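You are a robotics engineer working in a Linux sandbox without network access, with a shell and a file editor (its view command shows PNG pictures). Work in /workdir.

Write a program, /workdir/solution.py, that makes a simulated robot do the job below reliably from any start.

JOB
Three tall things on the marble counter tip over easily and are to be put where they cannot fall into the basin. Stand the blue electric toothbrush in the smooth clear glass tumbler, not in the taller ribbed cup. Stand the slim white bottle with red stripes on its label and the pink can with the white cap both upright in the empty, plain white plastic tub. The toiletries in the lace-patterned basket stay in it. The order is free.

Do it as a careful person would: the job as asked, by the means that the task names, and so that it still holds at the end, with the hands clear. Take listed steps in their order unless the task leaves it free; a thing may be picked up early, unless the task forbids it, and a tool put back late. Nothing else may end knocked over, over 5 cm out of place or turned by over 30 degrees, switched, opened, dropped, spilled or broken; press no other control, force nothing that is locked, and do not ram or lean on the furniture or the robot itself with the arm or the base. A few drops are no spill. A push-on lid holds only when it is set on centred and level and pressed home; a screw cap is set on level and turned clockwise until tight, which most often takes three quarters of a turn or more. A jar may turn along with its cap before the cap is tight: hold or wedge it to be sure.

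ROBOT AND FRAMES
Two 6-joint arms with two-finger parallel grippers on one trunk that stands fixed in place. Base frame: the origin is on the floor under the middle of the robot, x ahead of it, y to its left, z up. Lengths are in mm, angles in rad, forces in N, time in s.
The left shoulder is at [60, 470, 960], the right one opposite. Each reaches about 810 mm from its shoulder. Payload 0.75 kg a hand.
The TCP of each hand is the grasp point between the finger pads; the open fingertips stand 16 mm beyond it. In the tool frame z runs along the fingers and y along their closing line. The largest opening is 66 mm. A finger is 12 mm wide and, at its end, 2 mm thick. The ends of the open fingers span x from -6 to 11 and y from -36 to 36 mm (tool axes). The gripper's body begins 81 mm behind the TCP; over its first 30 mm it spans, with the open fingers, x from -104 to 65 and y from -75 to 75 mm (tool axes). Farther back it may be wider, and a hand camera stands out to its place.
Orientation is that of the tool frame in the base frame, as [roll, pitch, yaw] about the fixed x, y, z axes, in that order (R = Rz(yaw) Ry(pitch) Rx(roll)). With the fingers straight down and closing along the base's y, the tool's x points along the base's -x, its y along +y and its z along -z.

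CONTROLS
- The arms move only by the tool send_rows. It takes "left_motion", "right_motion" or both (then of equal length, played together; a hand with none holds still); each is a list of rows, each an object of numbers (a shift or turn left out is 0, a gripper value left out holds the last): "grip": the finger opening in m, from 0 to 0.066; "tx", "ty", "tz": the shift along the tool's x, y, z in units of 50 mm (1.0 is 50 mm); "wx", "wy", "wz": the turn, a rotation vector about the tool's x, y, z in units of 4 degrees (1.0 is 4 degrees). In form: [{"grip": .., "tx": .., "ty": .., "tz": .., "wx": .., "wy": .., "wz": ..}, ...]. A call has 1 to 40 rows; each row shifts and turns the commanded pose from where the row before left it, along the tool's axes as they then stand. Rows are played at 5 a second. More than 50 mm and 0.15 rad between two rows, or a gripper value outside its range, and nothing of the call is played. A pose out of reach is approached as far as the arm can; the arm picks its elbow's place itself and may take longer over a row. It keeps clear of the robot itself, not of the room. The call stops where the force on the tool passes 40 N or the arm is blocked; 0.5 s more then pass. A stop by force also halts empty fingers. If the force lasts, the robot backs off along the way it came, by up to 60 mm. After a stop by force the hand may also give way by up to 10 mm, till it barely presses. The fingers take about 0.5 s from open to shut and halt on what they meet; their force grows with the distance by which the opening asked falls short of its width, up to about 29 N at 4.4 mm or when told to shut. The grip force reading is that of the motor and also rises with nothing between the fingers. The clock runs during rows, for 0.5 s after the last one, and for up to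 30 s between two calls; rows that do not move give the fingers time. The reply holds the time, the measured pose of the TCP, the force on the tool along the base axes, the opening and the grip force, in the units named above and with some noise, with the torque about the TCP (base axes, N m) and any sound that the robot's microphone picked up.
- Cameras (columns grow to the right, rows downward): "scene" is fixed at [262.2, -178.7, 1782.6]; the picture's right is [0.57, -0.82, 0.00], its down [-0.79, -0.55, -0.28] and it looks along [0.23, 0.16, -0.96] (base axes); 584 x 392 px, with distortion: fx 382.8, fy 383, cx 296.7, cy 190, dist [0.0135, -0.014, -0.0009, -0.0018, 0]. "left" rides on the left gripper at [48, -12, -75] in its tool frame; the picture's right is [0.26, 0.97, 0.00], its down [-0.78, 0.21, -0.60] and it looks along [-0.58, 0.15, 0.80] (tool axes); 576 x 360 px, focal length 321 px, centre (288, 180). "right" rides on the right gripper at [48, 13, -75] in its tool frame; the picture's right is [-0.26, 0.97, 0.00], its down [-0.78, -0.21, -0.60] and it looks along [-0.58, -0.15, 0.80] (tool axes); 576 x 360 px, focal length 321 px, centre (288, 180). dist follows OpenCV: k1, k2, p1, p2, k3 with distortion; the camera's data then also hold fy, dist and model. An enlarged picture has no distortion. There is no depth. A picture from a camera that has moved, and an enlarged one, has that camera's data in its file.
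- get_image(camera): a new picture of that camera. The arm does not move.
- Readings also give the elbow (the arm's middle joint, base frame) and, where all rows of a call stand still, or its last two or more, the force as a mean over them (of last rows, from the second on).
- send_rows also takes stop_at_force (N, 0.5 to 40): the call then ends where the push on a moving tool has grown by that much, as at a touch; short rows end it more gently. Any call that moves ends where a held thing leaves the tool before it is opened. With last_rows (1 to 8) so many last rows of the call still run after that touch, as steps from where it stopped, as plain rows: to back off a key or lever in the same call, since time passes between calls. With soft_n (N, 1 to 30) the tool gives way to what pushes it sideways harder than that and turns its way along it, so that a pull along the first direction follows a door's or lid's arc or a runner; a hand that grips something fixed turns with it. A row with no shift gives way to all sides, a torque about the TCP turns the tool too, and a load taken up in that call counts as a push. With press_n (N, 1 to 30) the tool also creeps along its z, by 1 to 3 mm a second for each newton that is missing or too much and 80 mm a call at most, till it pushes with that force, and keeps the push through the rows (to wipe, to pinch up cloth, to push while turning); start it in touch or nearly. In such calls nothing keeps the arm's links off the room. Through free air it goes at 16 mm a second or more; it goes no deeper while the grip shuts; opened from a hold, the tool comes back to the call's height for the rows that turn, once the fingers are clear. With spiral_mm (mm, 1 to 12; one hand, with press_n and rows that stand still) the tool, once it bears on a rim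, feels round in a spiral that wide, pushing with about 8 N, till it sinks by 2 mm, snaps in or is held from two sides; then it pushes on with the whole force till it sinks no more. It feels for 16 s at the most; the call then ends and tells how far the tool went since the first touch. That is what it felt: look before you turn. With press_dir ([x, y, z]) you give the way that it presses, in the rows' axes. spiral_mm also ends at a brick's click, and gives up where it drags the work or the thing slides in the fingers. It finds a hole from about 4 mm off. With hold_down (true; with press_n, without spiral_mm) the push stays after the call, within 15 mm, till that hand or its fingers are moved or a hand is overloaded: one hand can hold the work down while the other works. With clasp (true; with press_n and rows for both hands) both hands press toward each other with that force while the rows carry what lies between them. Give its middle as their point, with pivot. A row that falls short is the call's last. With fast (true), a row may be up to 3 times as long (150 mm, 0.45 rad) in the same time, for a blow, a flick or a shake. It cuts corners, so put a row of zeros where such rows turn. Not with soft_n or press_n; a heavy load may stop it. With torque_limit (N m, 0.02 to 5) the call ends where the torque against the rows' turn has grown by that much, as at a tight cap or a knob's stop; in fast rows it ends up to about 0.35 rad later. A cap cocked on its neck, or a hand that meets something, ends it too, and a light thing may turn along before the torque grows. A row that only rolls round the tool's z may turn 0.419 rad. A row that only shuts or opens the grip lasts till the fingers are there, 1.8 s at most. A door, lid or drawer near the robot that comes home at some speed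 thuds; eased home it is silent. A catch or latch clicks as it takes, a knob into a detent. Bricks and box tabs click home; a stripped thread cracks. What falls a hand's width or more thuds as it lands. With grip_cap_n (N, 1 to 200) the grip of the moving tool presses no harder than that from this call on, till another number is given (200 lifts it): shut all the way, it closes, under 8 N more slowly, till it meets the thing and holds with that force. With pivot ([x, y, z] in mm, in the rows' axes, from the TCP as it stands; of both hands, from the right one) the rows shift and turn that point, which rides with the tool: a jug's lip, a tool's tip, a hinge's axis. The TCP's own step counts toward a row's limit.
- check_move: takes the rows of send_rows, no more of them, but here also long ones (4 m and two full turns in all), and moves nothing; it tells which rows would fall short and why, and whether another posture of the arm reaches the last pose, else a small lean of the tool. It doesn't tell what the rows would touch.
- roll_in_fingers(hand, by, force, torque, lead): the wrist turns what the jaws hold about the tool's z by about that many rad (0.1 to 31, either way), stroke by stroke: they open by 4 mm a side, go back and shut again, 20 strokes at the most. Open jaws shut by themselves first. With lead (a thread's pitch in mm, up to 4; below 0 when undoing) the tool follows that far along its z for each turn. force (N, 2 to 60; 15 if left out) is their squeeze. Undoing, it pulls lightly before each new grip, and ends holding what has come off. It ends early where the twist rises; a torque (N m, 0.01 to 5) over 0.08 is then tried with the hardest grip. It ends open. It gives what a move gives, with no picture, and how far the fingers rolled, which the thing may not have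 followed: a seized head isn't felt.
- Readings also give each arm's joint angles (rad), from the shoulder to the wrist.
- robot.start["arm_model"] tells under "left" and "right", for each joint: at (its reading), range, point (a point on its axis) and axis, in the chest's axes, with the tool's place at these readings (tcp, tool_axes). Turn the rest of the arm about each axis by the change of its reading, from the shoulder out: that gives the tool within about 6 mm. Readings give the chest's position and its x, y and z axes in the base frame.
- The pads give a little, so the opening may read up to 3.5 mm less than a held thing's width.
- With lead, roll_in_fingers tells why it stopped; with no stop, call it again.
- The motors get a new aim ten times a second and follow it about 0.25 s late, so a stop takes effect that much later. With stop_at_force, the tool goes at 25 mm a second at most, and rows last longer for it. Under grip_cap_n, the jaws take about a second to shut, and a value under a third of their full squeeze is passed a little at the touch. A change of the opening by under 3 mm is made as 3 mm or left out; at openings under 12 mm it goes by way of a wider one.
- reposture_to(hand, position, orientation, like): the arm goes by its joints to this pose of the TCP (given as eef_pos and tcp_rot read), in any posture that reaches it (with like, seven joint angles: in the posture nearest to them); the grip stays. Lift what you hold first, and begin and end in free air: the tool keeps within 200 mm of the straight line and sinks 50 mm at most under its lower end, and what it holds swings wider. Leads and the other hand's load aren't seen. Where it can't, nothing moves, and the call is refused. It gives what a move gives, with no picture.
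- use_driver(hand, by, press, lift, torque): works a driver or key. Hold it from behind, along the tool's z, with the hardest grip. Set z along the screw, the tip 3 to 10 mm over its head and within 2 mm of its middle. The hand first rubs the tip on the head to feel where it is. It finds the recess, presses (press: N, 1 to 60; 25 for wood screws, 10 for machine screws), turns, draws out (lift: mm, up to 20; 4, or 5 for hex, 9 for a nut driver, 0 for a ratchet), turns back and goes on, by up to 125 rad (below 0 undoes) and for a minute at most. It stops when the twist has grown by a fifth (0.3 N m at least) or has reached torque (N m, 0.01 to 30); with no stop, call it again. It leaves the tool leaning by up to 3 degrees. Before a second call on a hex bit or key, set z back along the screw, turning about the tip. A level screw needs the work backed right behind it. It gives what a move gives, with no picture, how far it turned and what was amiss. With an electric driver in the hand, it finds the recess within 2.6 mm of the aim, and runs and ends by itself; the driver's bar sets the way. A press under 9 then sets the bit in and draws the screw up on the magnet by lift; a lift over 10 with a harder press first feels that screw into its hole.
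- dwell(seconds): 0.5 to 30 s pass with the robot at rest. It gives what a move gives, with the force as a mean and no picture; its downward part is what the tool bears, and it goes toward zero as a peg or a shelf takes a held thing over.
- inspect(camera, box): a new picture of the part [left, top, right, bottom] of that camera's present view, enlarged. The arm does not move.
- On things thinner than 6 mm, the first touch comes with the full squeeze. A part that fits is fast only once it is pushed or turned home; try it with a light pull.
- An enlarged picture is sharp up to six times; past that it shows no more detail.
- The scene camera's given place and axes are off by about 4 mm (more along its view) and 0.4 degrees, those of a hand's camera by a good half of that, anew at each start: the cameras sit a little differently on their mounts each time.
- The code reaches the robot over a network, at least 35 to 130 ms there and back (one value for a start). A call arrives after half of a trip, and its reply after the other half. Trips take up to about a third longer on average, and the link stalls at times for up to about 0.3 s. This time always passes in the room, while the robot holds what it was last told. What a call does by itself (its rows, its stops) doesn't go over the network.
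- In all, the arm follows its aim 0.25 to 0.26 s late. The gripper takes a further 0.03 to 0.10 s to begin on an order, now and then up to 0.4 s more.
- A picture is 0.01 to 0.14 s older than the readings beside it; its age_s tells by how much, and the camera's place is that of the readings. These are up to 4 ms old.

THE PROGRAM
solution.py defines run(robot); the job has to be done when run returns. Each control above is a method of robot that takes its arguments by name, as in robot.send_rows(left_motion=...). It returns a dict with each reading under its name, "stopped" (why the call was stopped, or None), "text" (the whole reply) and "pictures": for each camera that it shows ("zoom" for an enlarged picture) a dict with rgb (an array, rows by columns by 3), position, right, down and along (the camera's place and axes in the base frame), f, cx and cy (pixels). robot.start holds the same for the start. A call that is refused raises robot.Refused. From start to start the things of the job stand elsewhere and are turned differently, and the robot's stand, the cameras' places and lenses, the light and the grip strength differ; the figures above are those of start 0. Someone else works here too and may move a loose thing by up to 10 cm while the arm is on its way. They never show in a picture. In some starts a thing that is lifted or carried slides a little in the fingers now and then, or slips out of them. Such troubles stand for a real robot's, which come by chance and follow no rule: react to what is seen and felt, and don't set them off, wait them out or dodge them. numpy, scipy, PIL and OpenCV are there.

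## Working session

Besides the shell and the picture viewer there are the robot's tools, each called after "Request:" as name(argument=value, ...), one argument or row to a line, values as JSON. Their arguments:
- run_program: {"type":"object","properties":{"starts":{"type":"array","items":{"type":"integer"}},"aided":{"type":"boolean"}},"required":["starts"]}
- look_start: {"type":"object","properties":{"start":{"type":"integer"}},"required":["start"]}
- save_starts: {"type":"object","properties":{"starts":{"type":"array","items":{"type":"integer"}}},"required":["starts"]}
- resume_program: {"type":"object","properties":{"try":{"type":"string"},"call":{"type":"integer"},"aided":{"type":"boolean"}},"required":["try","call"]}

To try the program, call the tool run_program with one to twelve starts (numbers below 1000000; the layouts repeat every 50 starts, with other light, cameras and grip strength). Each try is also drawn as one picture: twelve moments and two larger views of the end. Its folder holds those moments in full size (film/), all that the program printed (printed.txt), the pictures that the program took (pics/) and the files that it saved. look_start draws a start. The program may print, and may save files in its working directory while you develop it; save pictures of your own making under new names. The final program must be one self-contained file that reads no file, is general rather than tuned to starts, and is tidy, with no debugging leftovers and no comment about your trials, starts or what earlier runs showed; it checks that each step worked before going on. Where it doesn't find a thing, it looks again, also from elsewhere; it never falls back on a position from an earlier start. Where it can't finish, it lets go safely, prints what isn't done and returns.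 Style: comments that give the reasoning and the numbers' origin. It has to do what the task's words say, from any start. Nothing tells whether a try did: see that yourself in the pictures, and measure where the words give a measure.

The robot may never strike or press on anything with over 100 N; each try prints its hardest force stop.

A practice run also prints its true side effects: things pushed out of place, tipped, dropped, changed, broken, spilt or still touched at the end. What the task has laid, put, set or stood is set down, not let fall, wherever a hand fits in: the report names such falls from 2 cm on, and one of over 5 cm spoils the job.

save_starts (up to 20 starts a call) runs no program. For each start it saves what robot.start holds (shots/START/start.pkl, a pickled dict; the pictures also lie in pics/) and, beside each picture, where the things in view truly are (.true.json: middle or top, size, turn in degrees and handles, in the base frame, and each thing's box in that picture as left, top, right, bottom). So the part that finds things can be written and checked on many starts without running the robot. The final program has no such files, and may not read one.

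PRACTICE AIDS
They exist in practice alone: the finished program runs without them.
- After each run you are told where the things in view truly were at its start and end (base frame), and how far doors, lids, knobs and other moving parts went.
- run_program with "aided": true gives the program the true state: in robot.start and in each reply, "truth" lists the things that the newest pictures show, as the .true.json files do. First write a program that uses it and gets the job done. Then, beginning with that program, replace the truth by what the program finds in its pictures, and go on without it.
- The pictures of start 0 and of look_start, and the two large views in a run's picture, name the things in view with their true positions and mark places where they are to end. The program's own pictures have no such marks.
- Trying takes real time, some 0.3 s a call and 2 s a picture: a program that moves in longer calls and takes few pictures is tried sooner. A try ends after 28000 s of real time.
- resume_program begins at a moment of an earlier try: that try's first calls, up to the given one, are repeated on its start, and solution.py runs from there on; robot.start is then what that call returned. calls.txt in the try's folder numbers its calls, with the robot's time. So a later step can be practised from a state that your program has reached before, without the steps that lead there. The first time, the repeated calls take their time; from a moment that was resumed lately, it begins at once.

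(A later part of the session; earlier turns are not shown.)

```bash
cd /workdir; cat src/d_plan.py src/e_drive.py src/f_cam.py
```

```text
# ---------------------------------------------------------------------------
# Choosing the order, the arm and the hand's bearing. No thing is in reach from
# straight above, so each is taken on a slant and set down at that same slant.
# ---------------------------------------------------------------------------

STAND_OFF = 75.0  # from here the hand comes straight in; the tips are then clear of the can
HOVER = 22.0  # a carried foot waits this high over a rim
LIFT = 25.0  # a thing rises straight by this much before it is carried off
TOO_TIGHT = 4.0  # a cost at which the hand would surely brush something
SLANTS = np.radians(np.arange(-60, 61, 6))  # of the fingers, from square toward a thing's foot
BEARINGS = np.radians(np.arange(-90, 121, 7.5))  # round a standing thing, from ahead to inward
BANKS = np.radians(np.arange(-48, 49, 8))  # round a fallen thing, from straight above


@dataclass
class Job:
    """One thing's move: the arm, its grip, and its poses at the take and the set-down."""
    side: str
    grip: Grip
    take: np.ndarray
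    put: np.ndarray
    goal: Thing
    cost: float

    @property
    def name(self):
        return self.goal.name


def square_to(axis, pose):
    """The way that the fingers point, but for its part along an axis."""
    z = axes_of(pose)[..., 2]
    return unit(z - (z @ axis)[..., None] * axis)


def way_in(pose, axis):
    """Direction of the last approach. At half the slant, the camera sees the thing well."""
    return unit(axes_of(pose)[..., 2] + square_to(axis, pose))


def backed_off(pose, axis, distance):
    return shifted(pose, -distance * way_in(pose, axis))


def poses_at(side, thing, grip, slants):
    """The hand's poses for a grip on a thing, for every slant and way round it."""
    fall = np.arctan2(thing.axis[1], thing.axis[0])
    rounds = -SIDE[side] * BEARINGS if thing.axis[2] > 0.6 else fall + BANKS
    slant, yaw = np.meshgrid(slants, rounds, indexing="ij")
    poses = np.dstack([grip.height * UP + grip.depth * heading(yaw), yaw, slant, 0 * yaw])
    if thing.upright:
        return shifted(poses, thing.foot)
    # The poses tip over with the thing.
    tip = Rotation.from_rotvec(np.arccos(thing.axis[2]) * heading(fall + np.pi / 2)).as_matrix()
    poses = pose_of(thing.foot + poses[..., :3] @ tip.T, tip @ axes_of(poses), PARK[side])
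    # The yaw counts the way round that the wrist's last joint takes to get there.
    _, wrist, angles, _ = posture(side, poses)
    out = wrist - SHOULDER[side]
    rough = np.arctan2(out[..., 1], out[..., 0]) - angles[..., 2]
    poses[..., 3] = rough + wrap(poses[..., 3] - rough)
    return poses


def pose_costs(side, poses, thing, solids, opening, rise=None):
    """Cost, for each pose, of coming in to a thing and rising from it."""
    above = raised(side, poses, LIFT) if rise is None else shifted(poses, rise * UP)
    stages = np.stack([backed_off(poses, thing.axis, STAND_OFF * k / 3) for k in range(4)]
                      + [(poses + above) / 2, above], -2)
    reachable = posture(side, stages)[3].min(-1) > 0
    if not thing.upright:
        stages = shifted(stages, 8 * UP)  # a fingertip may well graze the marble
    cost = np.full(reachable.shape, np.inf)
    if reachable.any():
        danger = risk(*clearance(side, stages[reachable], solids, opening))
        cost[reachable] = danger.max(-1) + danger.mean(-1)
    return cost


def in_vessel(goal):
    return goal.upright and goal.foot[2] > COUNTER + 1


def rise_over(goal):
    """How far over its goal a thing has to come in: more in a vessel than on the counter."""
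    return COUNTER + RIM[HOME[goal.name]] + HOVER - goal.foot[2] if in_vessel(goal) else LIFT


def put_costs(side, goal, grip, slants, solids):
    puts = poses_at(side, goal, grip, slants)
    return puts, pose_costs(side, puts, goal, solids, grip.release, rise_over(goal))


def wrist_change(side, first, second):
    """A cost, for the arm's errors cancel best when the wrist stands alike at both ends."""
    return 0.03 * ((posture(side, first)[2] - posture(side, second)[2]) ** 2).sum(-1)


def by_cost(jobs):
    return sorted(jobs, key=lambda job: job.cost)


def redirected(job, spots, solids):
    """The job with the best of other spots to stand on, or None if none is in reach."""
    options = []
    for spot in spots:
        goal = Thing(job.name, spot, UP)
        (puts,), (costs,) = put_costs(job.side, goal, job.grip, job.put[4], solids)
        costs += wrist_change(job.side, job.take, puts)
        options.append(replace(job, put=puts[costs.argmin()], goal=goal, cost=costs.min()))
    return next((option for option in by_cost(options) if option.cost < TOO_TIGHT), None)


def jobs_for(thing, goal, grip, solids):
    """The best way, for each arm and slant, to bring a thing to a goal; cheapest first."""
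    slants = SLANTS
    if thing.upright:
        # Steeper than 30 degrees, the fingers would touch the brush's head.
        slants = SLANTS[(SLANTS > 0) & (SLANTS < (0.55 if thing.name == "brush" else np.inf))]
    jobs = []
    for side in SIDE:
        takes = poses_at(side, thing, grip, slants)
        take_cost = pose_costs(side, takes, thing, solids, grip.opening)
        rows = take_cost.min(-1) < TOO_TIGHT
        if not rows.any():
            continue
        takes, take_cost = takes[rows], take_cost[rows]
        puts, put_cost = put_costs(side, goal, grip, slants[rows], solids)
        total = take_cost[:, :, None] + put_cost[:, None]
        total += wrist_change(side, takes[:, :, None], puts[:, None])
        total += 0.1 * (slants[rows, None, None] - 0.7) ** 2  # the camera sees most at 40 degrees
        for k, table in enumerate(total):
            i, j = np.unravel_index(table.argmin(), table.shape)
            if table[i, j] < TOO_TIGHT:
                jobs.append(Job(side, grip, takes[k, i], puts[k, j], goal, table[i, j]))
    return by_cost(jobs)


def in_tub_axes(tub, point):
    offset = point - tub.foot
    return np.stack([offset @ heading(tub.yaw), offset @ heading(tub.yaw + np.pi / 2)], -1)


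def is_in(foot, vessel, margin=5):
    if vessel.name == "glass":
        return np.linalg.norm((foot - vessel.foot)[..., :2], axis=-1) < GLASS_RADIUS - margin
    return (np.abs(in_tub_axes(vessel, foot)) < TUB_FLOOR_HALF - margin).all(-1)


def spots_for(name, things):
    """Where a thing's foot may be set down."""
    vessel = things[HOME[name]]
    floor = vessel.foot + FLOOR[vessel.name] * UP
    if vessel.name == "glass":
        return [floor]
    axes = np.array([heading(vessel.yaw), heading(vessel.yaw + np.pi / 2)])
    mate = things.get("can" if name == "bottle" else "bottle")
    if mate is None or not is_in(mate.foot, vessel):
        # Toward a corner, 12 mm from two walls, which leaves the second one the most room.
        return [floor + (TUB_FLOOR_HALF - 35) * (i, j) @ axes for i in (1, -1) for j in (1, -1)]
    places = grid(range(-26, 27), range(-44, 45))
    to_wall = (TUB_FLOOR_HALF - np.abs(places)).min(-1) - 23
    to_mate = np.linalg.norm(places - in_tub_axes(vessel, mate.foot), axis=-1) - 45
    # The slanted wall guides a foot, while a touch may topple the mate: it gets 7 mm more.
    return [floor + places[np.minimum(to_wall, to_mate - 7).argmax()] @ axes]


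def plan(todo, room, things):
    """Tries every order and spot. Gives the first moves, those of the best plan first."""
    firsts = []
    for name in todo:
        rest = [other for other in todo if other != name]
        solids = gather(room, things, without=[name])
        for spot in spots_for(name, things):
            goal = Thing(name, spot, UP)
            jobs = jobs_for(things[name], goal, GRIP[name], solids)
            later = 0.0
            if jobs and rest:
                after = plan(rest, room, {**things, name: goal})
                later = after[0].cost if after else 50.0
            firsts += [replace(job, cost=job.cost + later) for job in jobs[:4]]
    return by_cost(firsts)


def spare_spots(near, shift, solids):
    """Places on free marble, 35 mm apart or more, the nearest to a point first."""
    places = free_places(shift, 50)
    places = places[(gap_to(solids, places[:, None] + 45 * UP, 0) > 44)
                    & (marble_depth(places, shift) > 45)]
    return best_apart(places, -np.linalg.norm(places - near, axis=-1), 35, 30)


def rescues(thing, shift, solids):
    """Moves that stand a fallen thing on free marble, or lay it the right way round for that."""
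    def moves(goal, later=0.0):
        jobs = [job for grip in FALLEN_GRIPS[name] for job in jobs_for(thing, goal, grip, solids)[:2]]
        # Held level and far from its middle, it may droop in the fingers.
        levers = [(job.grip.height - BALANCE[name]) * np.hypot(*thing.axis[:2]) for job in jobs]
        return [replace(job, cost=job.cost + later + (lever / 60) ** 2)
                for job, lever in zip(jobs, levers)]

    name, jobs, laid = thing.name, [], []
    for spot in spare_spots(thing.at(BALANCE[name]), shift, solids):
        stood = Thing(name, spot, UP)
        jobs += moves(stood)
        # To stand it, the fingers have to slant toward its foot, which is out of reach
        # if its top points away from the robot.
        for axis in heading(np.radians(np.arange(90, 271, 30))):
            goal = Thing(name, spot + radius_at(name, 0) * UP - BALANCE[name] * axis, axis)
            points = goal.at(np.linspace(0, length_of(name), 8))
            if gap_to(solids, points + 20 * UP, 0) > 32 and marble_depth(points, shift).min() > 45:
                laid += [(goal, job.cost)
                         for job in jobs_for(goal, stood, FALLEN_GRIPS[name][0], solids)[:1]]
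    for goal, later in sorted(laid, key=lambda pair: pair[1])[::3]:
        jobs += moves(goal, later + 0.5)
    return by_cost(jobs)


# ---------------------------------------------------------------------------
# Driving an arm
# ---------------------------------------------------------------------------

# Longest step of a row (five a second) in free air, with a load, and close to things.
FREE, CARRY, CLOSE = 36.0, 20.0, 9.0


class Arm:
    """One arm. Rows count from the commanded pose, so that is kept here as aim."""

    def __init__(self, robot, side):
        self.robot, self.side = robot, side
        self.pose = np.array([0, 0, 0, 0, np.pi / 2, 0.0])
        self.read(robot.start)
        self.aim = self.pose.copy()
        self.error = np.zeros(3)  # from the scene camera's places to the arm's readings
        camera, axes = View(robot.start["pictures"][side]), axes_of(self.pose)
        self.mount = (camera.position - self.pose[:3]) @ axes, camera.axes @ axes

    def read(self, reply):
        axes = Rotation.from_euler("xyz", reply[self.side + "_tcp_rot"]).as_matrix()
        self.pose = pose_of(np.array(reply[self.side + "_eef_pos"]), axes, self.pose)
        self.width = reply[self.side + "_grip_width"]
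        self.lift_force = reply[self.side + "_wrist_force"][2]

    def picture(self):
        """A picture by the hand's camera, whose place also tells where the tool has settled."""
        view = View(self.robot.get_image(camera=self.side)["pictures"][self.side])
        axes = view.axes.T @ self.mount[1]
        self.pose = pose_of(view.position - axes @ self.mount[0], axes, self.pose)
        return view

    def in_tool_axes(self, thing):
        axes = axes_of(self.pose)
        return Thing(thing.name, (thing.foot - self.pose[:3]) @ axes, thing.axis @ axes)

    def in_base_axes(self, held):
        axes = axes_of(self.pose)
        return Thing(held.name, self.pose[:3] + axes @ held.foot, axes @ held.axis)

    def send(self, poses, grip=None, **options):
        """Plays the poses as rows."""
        chain = np.vstack([self.aim, poses])
        axes = axes_of(chain)
        shifts = np.einsum("nji,nj->ni", axes[:-1], np.diff(chain[:, :3], axis=0)) / 50
        turns = Rotation.from_matrix(np.swapaxes(axes[:-1], 1, 2) @ axes[1:]).as_rotvec(True) / 4
        rows = [dict(zip(("tx", "ty", "tz", "wx", "wy", "wz"), map(float, row)))
                for row in np.hstack([shifts, turns])]
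        if grip is not None:
            for row, width in zip(rows, np.broadcast_to(grip, len(rows))):
                row["grip"] = float(np.clip(width, 0, OPEN)) / 1000
        try:
            reply = self.robot.send_rows(**{self.side + "_motion": rows}, **options)
        except self.robot.Refused as refusal:
            raise Stopped(f"a move of the {self.side} arm was refused: {refusal}") from None
        self.pose = chain[-1]
        self.read(reply)
        cut = reply["stopped"] or ("out of reach" if "out of reach" in reply["text"] else None)
        # A call that is cut short leaves the command where the tool is.
        self.aim = self.pose.copy() if cut else chain[-1]
        if cut:
            raise Stopped(f"the {self.side} arm was stopped: {cut}")

    def follow(self, path, pace, **options):
        """Goes along a path that begins at aim, easing in and out of it."""
        spin = np.abs(wrap(np.diff(posture(self.side, path)[2], axis=0))).max(-1)
        turns = Rotation.from_matrix(axes_of(path))
        turn = (turns[:-1].inv() * turns[1:]).magnitude()
        # At the free pace a row turns the tool by 0.13 rad at most (0.15 is the limit),
        # and a joint of the wrist by 0.17.
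        steps = np.maximum.reduce([path_steps(path), 275 * turn, 210 * spin]) + 1e-6
        way = np.concatenate([[0], np.cumsum(steps)])
        pieces = int(way[-1] / pace / 34) + 1  # a call takes 40 rows
        count = int(way[-1] / pieces / pace) + 3
        speed = np.minimum(np.minimum(np.arange(count) + 1, count - np.arange(count)), 3)
        for piece in range(pieces):
            marks = (piece + np.cumsum(speed) / speed.sum()) * way[-1] / pieces
            self.send(np.column_stack([np.interp(marks, way, c) for c in path.T]), **options)

    def go(self, goal, pace=CLOSE, **options):
        """Moves the command straight to goal."""
        self.follow(np.linspace(self.aim, goal, 12), pace, **options)

    def shift(self, by, pace=CLOSE, **options):
        self.go(shifted(self.aim, by), pace, **options)

    def step_to(self, goal, pace=CLOSE, **options):
        """Moves by what is missing to goal.

        The soft joints rest up to 15 mm off the command, by much the same as long
        as the way goes on alike; so a few steps one after another end within 2 mm.
        """
        self.go(self.aim + goal - self.pose, pace, **options)

    def grip(self, width, rows):
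        """Brings the fingers to a width by degrees, so that they don't knock."""
        self.send(np.tile(self.aim, (rows + 1, 1)), np.linspace(self.width, width, rows)[[*range(rows), -1]])


# ---------------------------------------------------------------------------
# Pictures
# ---------------------------------------------------------------------------

GRAIN = 0.03  # a change of log brightness per pixel that grain and soft shade stay under


class View:
    """A picture with its camera: a pinhole, as enlarged and hand pictures are."""

    def __init__(self, picture):
        self.rgb = picture["rgb"]
        self.position = np.asarray(picture["position"], float)
        self.axes = np.array([picture["right"], picture["down"], picture["along"]], float)
        self.f = picture["f"]
        self.centre = np.array([picture["cx"], picture["cy"]]) - 0.5  # in array indices
        self.size = np.array(self.rgb.shape[1::-1])

    def project(self, points):
        local = (points - self.position) @ self.axes.T
        return local[..., :2] / np.maximum(local[..., 2:], 1.0) * self.f + self.centre

    def pixels_per_mm(self, point):
        return self.f / np.linalg.norm(point - self.position)

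    @cached_property
    def tints(self):
        """Logarithms of red and blue over green, which the light's strength leaves alone.

        They are about (0, 0) for white, (0.35, -0.35) for the marble, (0.9, 0) for the
        can and (-0.6, 0.45) for the brush; colour casts move them by 0.07. The third
        is 0 for what is as dark as the robot, and 1 for what is lighter.
        """
        image = np.log(cv2.GaussianBlur(self.rgb.astype(np.float32), (0, 0), 0.8) + 8)
        return image[..., 0] - image[..., 1], image[..., 2] - image[..., 1], ramp(image.max(-1), 3.5, 4.2)

    @cached_property
    def colours(self):
        """How white, pink and blue each pixel is, from 0 to 1; nothing counts as bare."""
        red, blue, lit = self.tints
        return np.dstack([ramp(np.hypot(red, blue), 0.42, 0.22) * lit,
                          ramp(red + blue, 0.2, 0.4) * ramp(red, 0.1, 0.25),
                          ramp(blue - red, 0.3, 0.6), np.zeros_like(lit)])

    @cached_property
    def marble(self):
        red, blue, lit = self.tints
        return ramp(red - blue, 0.25, 0.45) * ramp(-blue, 0.08, 0.18) * lit

    @cached_property
    def edges(self):
        """Each pixel's edge as (cos, sin) of its normal's doubled angle.

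        It is 1 long on the crest of any clear edge, faint or strong, so that a white
        cap before grey tiles counts as much as a black finger does.
        """
        image = np.log(self.rgb.astype(np.float32) + 16)
        # Taking off a wider blur leaves little of the soft shading on round things.
        image = cv2.GaussianBlur(image, (0, 0), 0.7) - cv2.GaussianBlur(image, (0, 0), 3.0)
        gy, gx = np.gradient(image, axis=(0, 1))
        xx, yy, xy = (gx * gx).mean(-1), (gy * gy).mean(-1), (gx * gy).mean(-1)
        crest = cv2.dilate(xx + yy, np.ones((7, 7))) + GRAIN ** 2
        return np.dstack([xx - yy, 2 * xy]) / crest[..., None]

    @cached_property
    def busy(self):
        return cv2.GaussianBlur(np.linalg.norm(self.edges, axis=-1), (0, 0), 5)

    def blurred_edges(self, blur):
        """The edges, widened for a rough search; their crests stay 1 high."""
        return cv2.GaussianBlur(self.edges, (0, 0), blur) * np.float32(np.hypot(1, blur))


def sample(image, pixels):
    """The image at pixels of shape (n, m, 2); 0 outside of it."""
    return cv2.remap(image, pixels.astype(np.float32), None, cv2.INTER_LINEAR)


def enlarge(robot, low, high, tiles=1):
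    """The scene camera's view of a box, pieced together from tiles x tiles enlargements."""
    whole = View(robot.start["pictures"]["scene"])
    pixels = whole.project(grid(*zip(low, high)))
    first = np.clip(pixels.min(0), 0, whole.size - 40)
    last = np.clip(pixels.max(0), first + 40, whole.size)
    step = (last - first) / tiles
    parts = []
    for cell in itertools.product(range(tiles), repeat=2):
        box = np.concatenate([np.maximum(first + step * cell - 3, 0),
                              np.minimum(first + step * cell + step + 3, whole.size)])
        parts.append(robot.inspect(camera="scene", box=[int(b) for b in box])["pictures"]["zoom"])
    if tiles == 1:
        return View(parts[0])
    f = min(part["f"] for part in parts)
    centre = (whole.centre - first) * f / whole.f
    size = tuple(int(n) for n in (last - first) * f / whole.f)
    rgb = np.zeros(size[::-1] + (3,), np.uint8)
    for part in map(View, parts):
        scale = f / part.f
        move = np.column_stack([scale * np.eye(2), centre - scale * part.centre])
        inside = cv2.warpAffine(np.full(part.rgb.shape[:2], 255, np.uint8), move, size) == 255
        rgb[inside] = cv2.warpAffine(part.rgb, move, size)[inside]
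    return View({**parts[0], "rgb": rgb, "f": f, "cx": centre[0] + 0.5, "cy": centre[1] + 0.5})
```

```bash
cd /workdir; cat src/g_fit.py src/h_hand.py
```

```text
# ---------------------------------------------------------------------------
# Fitting shapes to a picture. A shape is drawn for many guesses at once, as
# strokes, which should lie on edges, and patches, which should show a colour.
# ---------------------------------------------------------------------------

class Lathe:
    """How a round thing looks. Angles round its axis count from the camera's side."""

    def __init__(self, name):
        profile = PROFILE[name]
        knots = np.vstack([(0, 0), profile, (profile[-1, 0], 0)]).astype(float)
        sides = np.diff(knots, axis=0)
        self.knots = knots[:-1]
        self.normals = unit(sides[:, ::-1] * [-1, 1]) + [0, 1e-9]  # (along, outward)
        # Either half of the outline climbs each band of the profile at the angle where
        # that turns away from the camera, and runs round the knots from band to band.
        # A stroke's end is (height, radius, band, other band, share of the other's angle).
        strokes, patches = [], []
        for band, (knot, side) in enumerate(zip(knots, sides)):
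            length = np.linalg.norm(side)
            turn = np.linalg.det(self.normals[[band, band - 1]])
            if band and turn > 0:
                cuts = np.linspace(0, 1, 2 + int(knot[1] / 4 * min(1, 2 * turn)))
                strokes += [[(*knot, band - 1, band, t) for t in pair]
                            for pair in zip(cuts, cuts[1:])]
            if side[0] > 0:
                cuts = np.linspace(0, 1, 2 + int(length / 7))
                strokes += [[(*(knot + t * side), band, band, 0) for t in pair]
                            for pair in zip(cuts, cuts[1:])]
            count = 1 + int(length / 18)
            for t in (np.arange(count) + 0.5) / count if band else ():
                height, radius = knot + t * side
                patches += [(height, radius, band, share, length / count)
                            for share in (-0.7, -0.24, 0.24, 0.7)]
        weights = [1.0] * len(strokes)
        for height, weight in SEAMS[name]:
            # The angle of band 0, the foot's underside, stands for 0 here. A seam round
            # the very top runs the other way, as it encloses the bright top face.
            band = np.searchsorted(profile[:, 0], height)
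            cuts = np.linspace(0, 1, 6)[::1 if height == length_of(name) else -1]
            strokes += [[(height, radius_at(name, height), 0, band, t) for t in pair]
                        for pair in zip(cuts, cuts[1:])]
            weights += [weight] * 5
        self.stroke_table, self.weights = np.array(strokes), np.array(weights)
        self.patch_table = np.array(patches)
        tops, colours = map(np.array, zip(*PAINT[name]))
        self.stroke_colours = colours[np.searchsorted(tops, self.stroke_table[:, 0, 0])]
        self.patch_colours = colours[np.searchsorted(tops, self.patch_table[:, 0])]
        self.plain = self.patch_table[:, 0] > PLAIN_FROM[name]

    def seen_from(self, eye, foot, axis):
        """The things' own axes, the eye in them, and the angle where each band turns away."""
        along = ((eye - foot) * axis).sum(-1, keepdims=True)
        toward = eye - foot - along * axis
        apart = np.linalg.norm(toward, axis=-1, keepdims=True) + 1e-6
        frame = np.stack([axis, toward / apart, np.cross(axis, toward) / apart], 1)
        slope = self.normals[:, 0] / self.normals[:, 1]
        cone = self.knots[:, 1] - slope * (along - self.knots[:, 0])
        limits = np.arccos(np.clip(cone / apart, -1, 1))
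        limits[:, 0] = 0
        return frame, along, apart, limits

    @staticmethod
    def points(foot, frame, height, radius, angle):
        local = np.stack([np.broadcast_to(height, angle.shape), radius * np.cos(angle),
                          radius * np.sin(angle)], -1)
        return foot[:, None] + local @ frame

    def strokes(self, eye, foot, axis):
        frame, along, _, limits = self.seen_from(eye, foot, axis)
        height, radius, first, second, share = self.stroke_table.reshape(-1, 5).T
        angle = limits[:, first.astype(int)] * (1 - share) + limits[:, second.astype(int)] * share
        # A band that faces the camera all round, or nowhere, has no outline.
        shown = (first != second) | ((angle > 0) & (angle < np.pi))
        # Except from well above, a seam round the very top is the outline itself.
        shown &= (first > 0) | (height < self.knots[-1, 0]) | (along > height + 200)
        right, left = (self.points(foot, frame, height, radius, s * angle) for s in (1, -1))
        starts = np.hstack([right[:, ::2], left[:, 1::2]])
        ends = np.hstack([right[:, 1::2], left[:, ::2]])
        weights = np.tile(shown[:, ::2] * self.weights, 2)
        return starts, ends, weights, np.tile(self.stroke_colours, 2)

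    def patches(self, eye, foot, axis):
        frame, along, apart, limits = self.seen_from(eye, foot, axis)
        height, radius, band, share, length = self.patch_table.T
        limit, normal = limits[:, band.astype(int)], self.normals[band.astype(int)]
        angle = limit * share
        facing = normal[:, 0] * (along - height) + normal[:, 1] * (apart * np.cos(angle) - radius)
        area = np.maximum(facing, 0) * length * radius * limit
        area /= area.sum(-1, keepdims=True) + 1e-9
        return self.points(foot, frame, height, radius, angle), area, self.patch_colours


LATHES = {name: Lathe(name) for name in PROFILE}


def pick(found, colours):
    return found[:, np.arange(len(colours)), colours]


class Judge:
    """Tells how well shapes fit a picture, forgiving about blur pixels of misfit.

    The last four are numbers or maps over the picture: how much an edge, a white
    and a blue pixel count there, and whether the view is free.
    """

    def __init__(self, view, blur, edge=1.0, white=1.0, blue=1.0, seen=1.0):
        self.view, self.blur = view, blur
        inside = np.pad(np.ones(view.size[::-1] - 12, np.float32), 6)  # the border is no edge
        ones = np.ones_like(inside)
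        self.edges = np.dstack([view.blurred_edges(blur) * (ones * edge)[..., None], inside * seen])
        colours = view.colours * np.dstack([ones * white, ones, ones * blue, ones])
        self.colours = cv2.GaussianBlur(colours, (0, 0), blur)
        # Seen at a grazing angle, as along an outline, pink and blue turn pale.
        self.rims = np.maximum(self.colours, self.colours[..., :1] * np.float32([1, 0.6, 0.6, 0]))

    def outline(self, starts, ends, weight, colours, doubt=60):
        """How much of the strokes lies on edges and parts their colour from another.

        Strokes run anticlockwise round their colour. doubt pixels of them are taken to
        fail, so that no short piece wins by chance. Also gives the share in sight.
        """
        a, b = self.view.project(starts), self.view.project(ends)
        dx, dy = np.moveaxis(b - a, -1, 0)
        length = np.hypot(dx, dy) + 1e-6
        middle, outward = (a + b) / 2, np.stack([-dy, dx], -1) / length[..., None]
        found = sample(self.edges, middle)
        edge = ((dy * dy - dx * dx) * found[..., 0] - 2 * dx * dy * found[..., 1]) / length ** 2
        near = 1.5 + self.blur
        inner, outer, beyond = (pick(sample(self.rims, middle + d * outward), colours)
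                                for d in (-near, near, near + 6))
        # White in shade may be duller than what is round it. Pink and blue must not go on
        # beyond, else a highlight within them would pass for their outline.
        step = np.where(np.equal(colours, WHITE), np.maximum(inner - outer, 0),
                        inner - np.maximum(outer, beyond))
        length = length * weight + 1e-9
        seen = length * found[..., 2]
        matched = (seen * (np.minimum(edge, 1) + 0.7 * step)).sum(-1)
        return matched / (seen.sum(-1) + doubt), seen.sum(-1) / length.sum(-1)

    def paint(self, points, area, colours):
        """How much of what is in sight of the patches shows their colours."""
        pixels = self.view.project(points)
        area = area * sample(self.edges, pixels)[..., 2]
        return (area * pick(sample(self.colours, pixels), colours)).sum(-1) / (area.sum(-1) + 0.1)

    def clutter(self, points, area):
        """How full of edges the picture is at those of the patches that are in sight."""
        pixels = self.view.project(points)
        area = area * sample(self.edges, pixels)[..., 2]
        return (area * sample(self.view.busy, pixels)).sum(-1) / (area.sum(-1) + 0.01)


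def in_parts(score, guesses):
    return np.concatenate([score(guesses[i:i + 2000]) for i in range(0, len(guesses), 2000)])


def best_apart(guesses, scores, apart, count):
    """The best guesses, each differing from all better ones by more than apart."""
    order = np.argsort(-scores)[:4000]
    picks = []
    while len(order) and len(picks) < count:
        picks.append(guesses[order[0]])
        order = order[(np.abs(guesses[order] - picks[-1]) > apart).any(-1)]
    return np.array(picks)


def climb(score, guesses, spread, rounds):
    """Improves each guess by random tries; gives them and their scores, best first.

    The cloud of tries takes on the shape of its best ones, and so follows ridges.
    """
    rng = np.random.default_rng(0)
    count, size = guesses.shape
    cloud = np.tile(np.diag(np.square(spread, dtype=float)), (count, 1, 1))
    for _ in range(rounds):
        steps = rng.standard_normal((count, 64, size)) @ np.linalg.cholesky(cloud).swapaxes(1, 2)
        steps[:, 0] = 0
        scores = score((guesses[:, None] + steps).reshape(-1, size)).reshape(count, -1)
        elite = np.take_along_axis(steps, np.argsort(-scores)[:, :8, None], 1)
        guesses = guesses + np.average(elite, 1, 0.7 ** np.arange(8))
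        cloud = 0.45 * cloud + 0.55 * elite.swapaxes(1, 2) @ elite / 8
    scores = score(guesses)
    return guesses[np.argsort(-scores)], -np.sort(-scores)


# ---------------------------------------------------------------------------
# Seeing a thing between the fingers
# ---------------------------------------------------------------------------

def locate_close(view, guess, height, reach, lean):
    """Fits a thing near to a guess in a hand's picture; gives it and the fit's quality.

    reach is how far to search sideways, along the thing and away from the camera,
    and lean how far to tilt it about the point at that height.
    The result is as the arm's readings have it, so that their errors cancel.
    """
    lathe, centre = LATHES[guess.name], guess.at(height)
    away = unit(centre - view.position)
    sideways = unit(np.cross(guess.axis, away))
    moves = np.array([sideways, guess.axis, away])
    leans = np.array([sideways, np.cross(sideways, guess.axis)])

    def place(g):
        axis = unit(guess.axis + g[:, 3:] @ leans)
        return centre + g[:, :3] @ moves - height * axis, axis

    def scorer(blur):
        judge = Judge(view, blur, white=0.25)  # the tiles and the basket are white too

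        def score(g):
            foot, axis = place(g)
            points, area, _ = lathe.patches(view.position, foot, axis)
            return (judge.outline(*lathe.strokes(view.position, foot, axis), doubt=250)[0]
                    - 0.7 * judge.clutter(points, area * lathe.plain)
                    - 0.02 * ((g / [*reach, lean, lean / 2]) ** 2).sum(-1))
        return score

    # Each step moves the outline by 5 to 7 pixels.
    steps = np.array([0.022, 0.022, 0.075, 0, 0]) * np.linalg.norm(centre - view.position) + [0, 0, 0, 0.05, 0.03]
    guesses = grid(*[step * np.arange(-int(r / step), int(r / step) + 1)
                     for r, step in zip([*reach, lean, 0], steps)])
    rough = scorer(4.0)
    guesses = best_apart(guesses, in_parts(rough, guesses), 1.5 * steps, 12)
    guesses, _ = climb(scorer(2.5), guesses, steps / 2, 5)
    guesses, scores = climb(scorer(0.8), guesses[:4], steps / 4, 14)
    foot, axis = place(guesses[:1])
    return Thing(guess.name, foot[0], axis[0]), scores[0]
```

```bash
cd /workdir; cat src/i_scene.py
```

```text
# ---------------------------------------------------------------------------
# Finding the room and the things in the scene camera's picture
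# ---------------------------------------------------------------------------

def rounded_box(half, corner, count):
    """Points round a rectangle with round corners, anticlockwise; the last is the first."""
    angles = np.radians(np.arange(16) // 4 * 90 + np.arange(16) % 4 * 30)
    signs = np.repeat([(1, 1), (-1, 1), (-1, -1), (1, -1)], 4, 0)
    knots = signs * (np.asarray(half) - corner) + corner * heading(angles)[:, :2]
    knots = np.vstack([knots, knots[:1]])
    way = np.concatenate([[0], np.cumsum(np.linalg.norm(np.diff(knots, axis=0), axis=1))])
    return np.column_stack([np.interp(np.linspace(0, way[-1], count), way, c) for c in knots.T])


RING = heading(np.linspace(0, 2 * np.pi, 48, endpoint=False))
LIP = rounded_box(TUB_HALF, TUB_CORNER, 60)
INNER_LIP = rounded_box(TUB_HALF - 7.2, TUB_CORNER - 6, 60)


def at_height(spots, height):
    return np.pad(spots[..., :2], [(0, 0)] * (spots.ndim - 1) + [(0, 1)],
                  constant_values=COUNTER + height)


def placed(outline, spots, height):
    """An outline (k, 2) set at each (x, y, yaw), at a height over the counter."""
    along, across = heading(spots[:, 2:3]), heading(spots[:, 2:3] + np.pi / 2)
    return at_height(spots[:, None], height) + outline[:, :1] * along + outline[:, 1:] * across


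def rim_of(vessel):
    outline = (LIP + INNER_LIP) / 2 if vessel.name == "tub" else GLASS_RADIUS * RING[:, :2]
    return placed(outline, np.array([[*vessel.foot[:2], vessel.yaw]]), RIM[vessel.name])


def prism_points(solid):
    x, y, top, hx, hy, yaw, radius, wall = solid
    ring = rounded_box(np.array([hx, hy]) + radius + wall, radius + wall, 60)
    return np.vstack([placed(ring, np.array([[x, y, yaw]]), h) for h in (0, top - COUNTER)])


def band_points(thing):
    """Points round each band of a tall thing."""
    across = np.linalg.svd(thing.axis[None])[2][1:]
    rings = [thing.at(h) + (r + 2) * RING[::3, :2] @ across for h, r in PROFILE[thing.name]]
    return [np.array(pair) for pair in zip(rings, rings[1:])]


def hull_mask(view, bodies):
    """1 where the picture shows any of the bodies, each given by points round it."""
    mask = np.zeros(view.rgb.shape[:2], np.float32)
    for points in bodies:
        pixels = np.clip(view.project(points.reshape(-1, 3)), -9999, 9999).astype(np.int32)
        cv2.fillConvexPoly(mask, cv2.convexHull(pixels), 1)
    return mask


def sphere_mask(view, centres, radii):
    mask = np.zeros(view.rgb.shape[:2], np.float32)
    sizes = radii * view.f / np.linalg.norm(centres - view.position, axis=-1)
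    for pixel, size in zip(view.project(centres).clip(-9999, 9999).astype(int), sizes):
        cv2.circle(mask, tuple(map(int, pixel)), int(size), 1, -1)
    return mask


def marble_depth(points, shift):
    """How far points lie inside the marble's edges."""
    points = points[..., :2] - shift
    p = points[..., None, :] - MARBLE_EDGE[:-1]
    side = np.diff(MARBLE_EDGE, axis=0)
    share = np.clip((p * side).sum(-1) / (side * side).sum(-1), 0, 1)
    to_edge = np.linalg.norm(p - share[..., None] * side, axis=-1).min(-1)
    front = np.interp(points[..., 1], *MARBLE_EDGE[:1:-1, ::-1].T)
    inside = (points[..., 0] > front) & (points < MARBLE_EDGE[1]).all(-1)
    to_basin = (np.linalg.norm((points - BASIN) / BASIN_HALF, axis=-1) - 1) * BASIN_HALF.mean()
    return np.minimum(np.where(inside, to_edge, -to_edge), to_basin)


def free_places(shift, margin):
    """Points on the marble, 10 mm apart, and at least margin from the fixtures."""
    places = grid(np.arange(250, 840, 10), np.arange(-450, 320, 10), [COUNTER]) + [*shift, 0]
    clear = gap_to(fixtures(shift), places[:, None] + (margin + 1) * UP, 0) > margin
    return places[clear & (marble_depth(places, shift) > 0)]


def find_shift(view):
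    """The room's shift against the robot: that which lays the marble's edges on theirs."""
    points = grid(np.arange(220, 870, 7), np.arange(-480, 345, 7), [COUNTER])
    depth = marble_depth(points, 0)
    points, sign = points[np.abs(depth) < 14], np.sign(depth[np.abs(depth) < 14])
    marble = cv2.GaussianBlur(view.marble, (0, 0), 2) - np.float32(0.5)

    def score(shifts):
        return sample(marble, view.project(at_height(points[:, :2] + shifts[:, None], 0))) @ sign

    shifts = grid(np.arange(-80, 81, 8), np.arange(-200, 201, 8))
    return climb(score, best_apart(shifts, score(shifts), 20, 3), [4, 4], 5)[0][0]


def near_last(spots, last):
    """1 at the place where a thing last stood, 0 from 25 mm away or if there is none."""
    return ramp(np.linalg.norm(spots[:, :2] - last.foot[:2], axis=-1), 25, 10) if last else 0


def find_tub(view, shift, places, last, seen):
    """The tub near one of the places, and its score: a white lip with two edges."""
    inside = np.vstack([LIP[::2] * 0.95, LIP[::4] * 0.6])
    weights = backdrop(view, shift, None)

    def scorer(blur):
        judge = Judge(view, blur, *weights, seen)

        def score(spots):
            total = 0.4 * judge.paint(placed(inside, spots, RIM["tub"]), 1 / len(inside),
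                                      [WHITE] * len(inside))
            for ring, colour, weight in ((LIP, WHITE, 0.5), (INNER_LIP, BARE, 0.3)):
                points = placed(ring, spots, RIM["tub"])
                fit, sight = judge.outline(points[:, :-1], points[:, 1:], 1, [colour] * 59, 200)
                total += weight * fit
            return total * sight ** 0.2 + 0.15 * near_last(spots, last)
        return score

    pixels = view.pixels_per_mm(places.mean(0))
    spots = np.vstack([places * [1, 1, 0] + yaw * UP for yaw in np.radians(np.arange(0, 180, 12))])
    spots = best_apart(spots, in_parts(scorer(5 * pixels), spots), [15, 15, 0.4], 8)
    spots, _ = climb(scorer(2 * pixels), spots, [4, 4, 0.08], 5)
    spots, scores = climb(scorer(0.8), spots[:3], [1.5, 1.5, 0.02], 8)
    return Thing("tub", at_height(spots[0], 0), UP, spots[0, 2]), scores[0]


def find_glass(view, places, last, seen):
    """The tumbler near one of the places, and its score: its rim is a thin dark ring.

    The ribbed cup's rim is not dark, nor is it of this size.
    """
    light = np.log(view.rgb[..., 0].astype(np.float32) + 16)  # the marble is lightest in red
    image = np.dstack([cv2.GaussianBlur(light, (0, 0), 0.8), np.ones_like(light) * seen])

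    def score(spots):
        middle = at_height(spots[:, None], RIM["glass"])
        inner, ring, outer = (sample(image, view.project(middle + (GLASS_RADIUS + d) * RING))
                              for d in (-3.5, 0, 3.5))
        darker = np.clip((np.minimum(inner, outer) - ring)[..., 0] / 0.25, -1, 1)
        fit = (darker * ring[..., 1]).sum(-1) / (ring[..., 1].sum(-1) + 12)
        return fit + 0.12 * near_last(spots, last)

    # The ring is 3 mm wide, so the search goes in steps of 2.5.
    spots = (places[:, None, :2] + grid(*[np.arange(-3.75, 4, 2.5)] * 2)).reshape(-1, 2)
    spots, scores = climb(score, best_apart(spots, in_parts(score, spots), 10, 3), [1, 1], 5)
    return Thing("glass", at_height(spots[0], 0), UP), scores[0]


def behind_tub(tub, eye, points):
    """Whether the tub's wall is in the way: the sight line crosses it once below the lip."""
    share = np.maximum(COUNTER + RIM["tub"] - points[..., 2:], 0) / (eye[2] - points[..., 2:])
    inside, over = ((np.abs(in_tub_axes(tub, p)) < TUB_HALF).all(-1)
                    for p in (points, points + share * (eye - points)))
    return inside != over


def footing(spots, things):
    """The points under the spots on which a thing would stand: counter or vessel's floor."""
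    feet = at_height(spots, 0)
    for name in FLOOR.keys() & things.keys():
        feet[..., 2] += FLOOR[name] * is_in(feet, things[name])
    return feet


def backdrop(view, shift, tub):
    """How much an edge, a white and a blue pixel tell of a tall thing, over the picture."""
    edge = view.project(at_height(MARBLE_EDGE + shift, 0)).astype(np.int32)
    marble = cv2.fillPoly(np.zeros_like(view.marble), [edge], 1)
    basin = hull_mask(view, [at_height(RING[:, :2] * BASIN_HALF + BASIN + shift, 0)])
    clutter = hull_mask(view, map(prism_points, fixtures(shift, walls=False)))
    white = (0.4 + 0.6 * marble * (1 - basin)) * (1 - 0.8 * clutter)
    if tub:
        # Inside it, only the caps are as bright as its lip.
        light = cv2.GaussianBlur(view.rgb[..., 1].astype(np.float32), (0, 0), 0.8)
        lip = float(np.quantile(sample(light, view.project(rim_of(tub))), 0.8)) + 1
        inside = hull_mask(view, map(prism_points, solids_of(tub)))
        white = np.where(inside, ramp(light / lip, 0.5, 0.95), white)
    return 1 - 0.6 * clutter, white, 1 - clutter  # the basket holds blue things too


def shape_fit(judge, name, foot, axis, tub):
    """Scores guesses at a tall thing in the scene; also gives the share in sight."""
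    lathe, eye = LATHES[name], judge.view.position
    starts, ends, weight, colours = lathe.strokes(eye, foot, axis)
    points, area, paints = lathe.patches(eye, foot, axis)
    area = area * np.isin(paints, (PINK, BLUE))  # not white, which glare on the marble is too
    if tub:
        weight = weight * ~behind_tub(tub, eye, starts)
        area = area * ~behind_tub(tub, eye, points)
    outline, sight = judge.outline(starts, ends, weight, colours)
    # Little of the colour shows from straight above, but nothing else has any of it.
    paint = np.interp(judge.paint(points, area, paints), (0.01, 0.06, 1), (0, 0.17, 0.45))
    return (outline + paint) * np.sqrt(sight), sight


def find_standing(judges, name, places, things, last):
    """The likeliest place of an upright thing, and its score. last is where it was."""
    def scorer(judge):
        def score(spots):
            feet = footing(spots, things)
            fit, sight = shape_fit(judge, name, feet, np.tile(UP, (len(feet), 1)), things.get("tub"))
            if last is None:
                return fit
            # Where it was, less proof will do, and none if that place is hidden.
            apart = np.linalg.norm(spots - last.foot[:2], axis=-1).clip(0, 25)
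            return fit + (0.12 + 0.25 * (1 - sight)) * near_last(spots, last) - 1e-4 * apart
        return score

    rough, fine = map(scorer, judges)
    spots = (places[:, None, :2] + grid([-2.5, 2.5], [-2.5, 2.5])).reshape(-1, 2)
    spots, scores = climb(fine, best_apart(spots, in_parts(rough, spots), 7, 24), [2, 2], 6)
    return Thing(name, footing(spots[0], things), UP), scores[0]


def find_fallen(judges, name, places, things):
    """The likeliest pose of a thing that lies on the marble or leans, and its score."""
    half = length_of(name) / 2

    def place(g):
        """From the place of its middle, the bearing of its top and how steeply that rises."""
        rise = np.clip(g[:, 3:], 0, 1.15)
        axis = heading(g[:, 2]) * np.cos(rise) + UP * np.sin(rise)
        foot = at_height(g, 0) - half * axis * [1, 1, 0] + radius_at(name, 0) * np.cos(rise) * UP
        return foot, axis

    def scorer(judge):
        # From one side, lying and leaning look much alike; leaning needs more proof.
        return lambda g: (shape_fit(judge, name, *place(g), things.get("tub"))[0]
                          - 0.08 * ramp(g[:, 3], 0, 0.25) + 0.1 * np.minimum(g[:, 3], 0))

    rough, fine = map(scorer, judges)
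    turns = grid(np.radians(np.arange(0, 360, 10)), [0, 0.75])
    guesses = np.hstack([np.repeat(places[:, :2], len(turns), 0), np.tile(turns, (len(places), 1))])
    guesses = best_apart(guesses, in_parts(rough, guesses), [15, 15, 0.3, 0.3], 24)
    guesses, _ = climb(rough, guesses, [4, 4, 0.07, 0.1], 5)
    guesses, scores = climb(fine, guesses[:10], [2, 2, 0.03, 0.06], 10)
    foot, axis = place(guesses[:1])
    return Thing(name, foot[0], axis[0]), scores[0] - FALLEN_DOUBT


# Scores that pass, about midway between the things' own and the best of anything else.
ENOUGH = {"tub": 0.52, "glass": 0.32, "brush": 0.3, "bottle": 0.3, "can": 0.36}
FALLEN_DOUBT = 0.25  # with two more numbers to choose, chance fits score that much higher
SURELY_STANDING = 0.55  # a fallen thing scores up to 0.45 as a standing one


def find_vessel(view, shift, name, last, seen):
    """A vessel, or None. If the place where it last stood is hidden, it is still there."""
    places = free_places(shift, 30)
    hidden = last and np.mean(seen) < 1 and sample(seen, view.project(rim_of(last))).mean() < 0.6
    if hidden:
        places = places[np.linalg.norm(places - last.foot, axis=-1) < 135]  # 10 cm and some
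    # Where it was, less proof will do; but a small part of a rim would not place it well.
    trusted = None if hidden else last
    if name == "tub":
        thing, score = find_tub(view, shift, places, trusted, seen)
    else:
        thing, score = find_glass(view, places, trusted, seen)
    note(name, score, thing, hidden)
    return thing if score > ENOUGH[name] else last if hidden else None


def find_things(view, shift, known, seen=1.0, fallen=True, doubt=0.0):
    """The things that the picture shows where seen is 1; known is where they were.

    A tall thing has to pass by doubt more than usual, and is sought lying too if fallen.
    """
    things = {name: vessel for name in RIM
              if (vessel := find_vessel(view, shift, name, known.get(name), seen))}
    weights = backdrop(view, shift, things.get("tub"))
    places = free_places(shift, 10)
    blurs = 2 * view.pixels_per_mm(places.mean(0)), 0.8
    standing = {name: thing for name, thing in known.items() if thing.upright}
    # From above, one white cap is much like another: the surest thing is taken first,
    # and its part of the picture is then left out for the others.
    while names := [name for name in PROFILE if name not in things]:
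        judges = [Judge(view, blur, *weights, seen) for blur in blurs]
        found = [find_standing(judges, name, places, things, standing.get(name)) for name in names]
        sure = [pair for pair in found if pair[1] > SURELY_STANDING]
        if fallen and not sure:
            found += [find_fallen(judges, name, places, things) for name in names]
        note("found", 0, *[x for pair in found for x in pair])
        thing, score = max(sure or found, key=lambda pair: pair[1] / ENOUGH[pair[0].name])
        note(thing.name, score, thing)
        if score < ENOUGH[thing.name] + doubt:
            break
        things[thing.name] = thing
        seen = seen * (1 - hull_mask(view, band_points(thing)))
    return things
```

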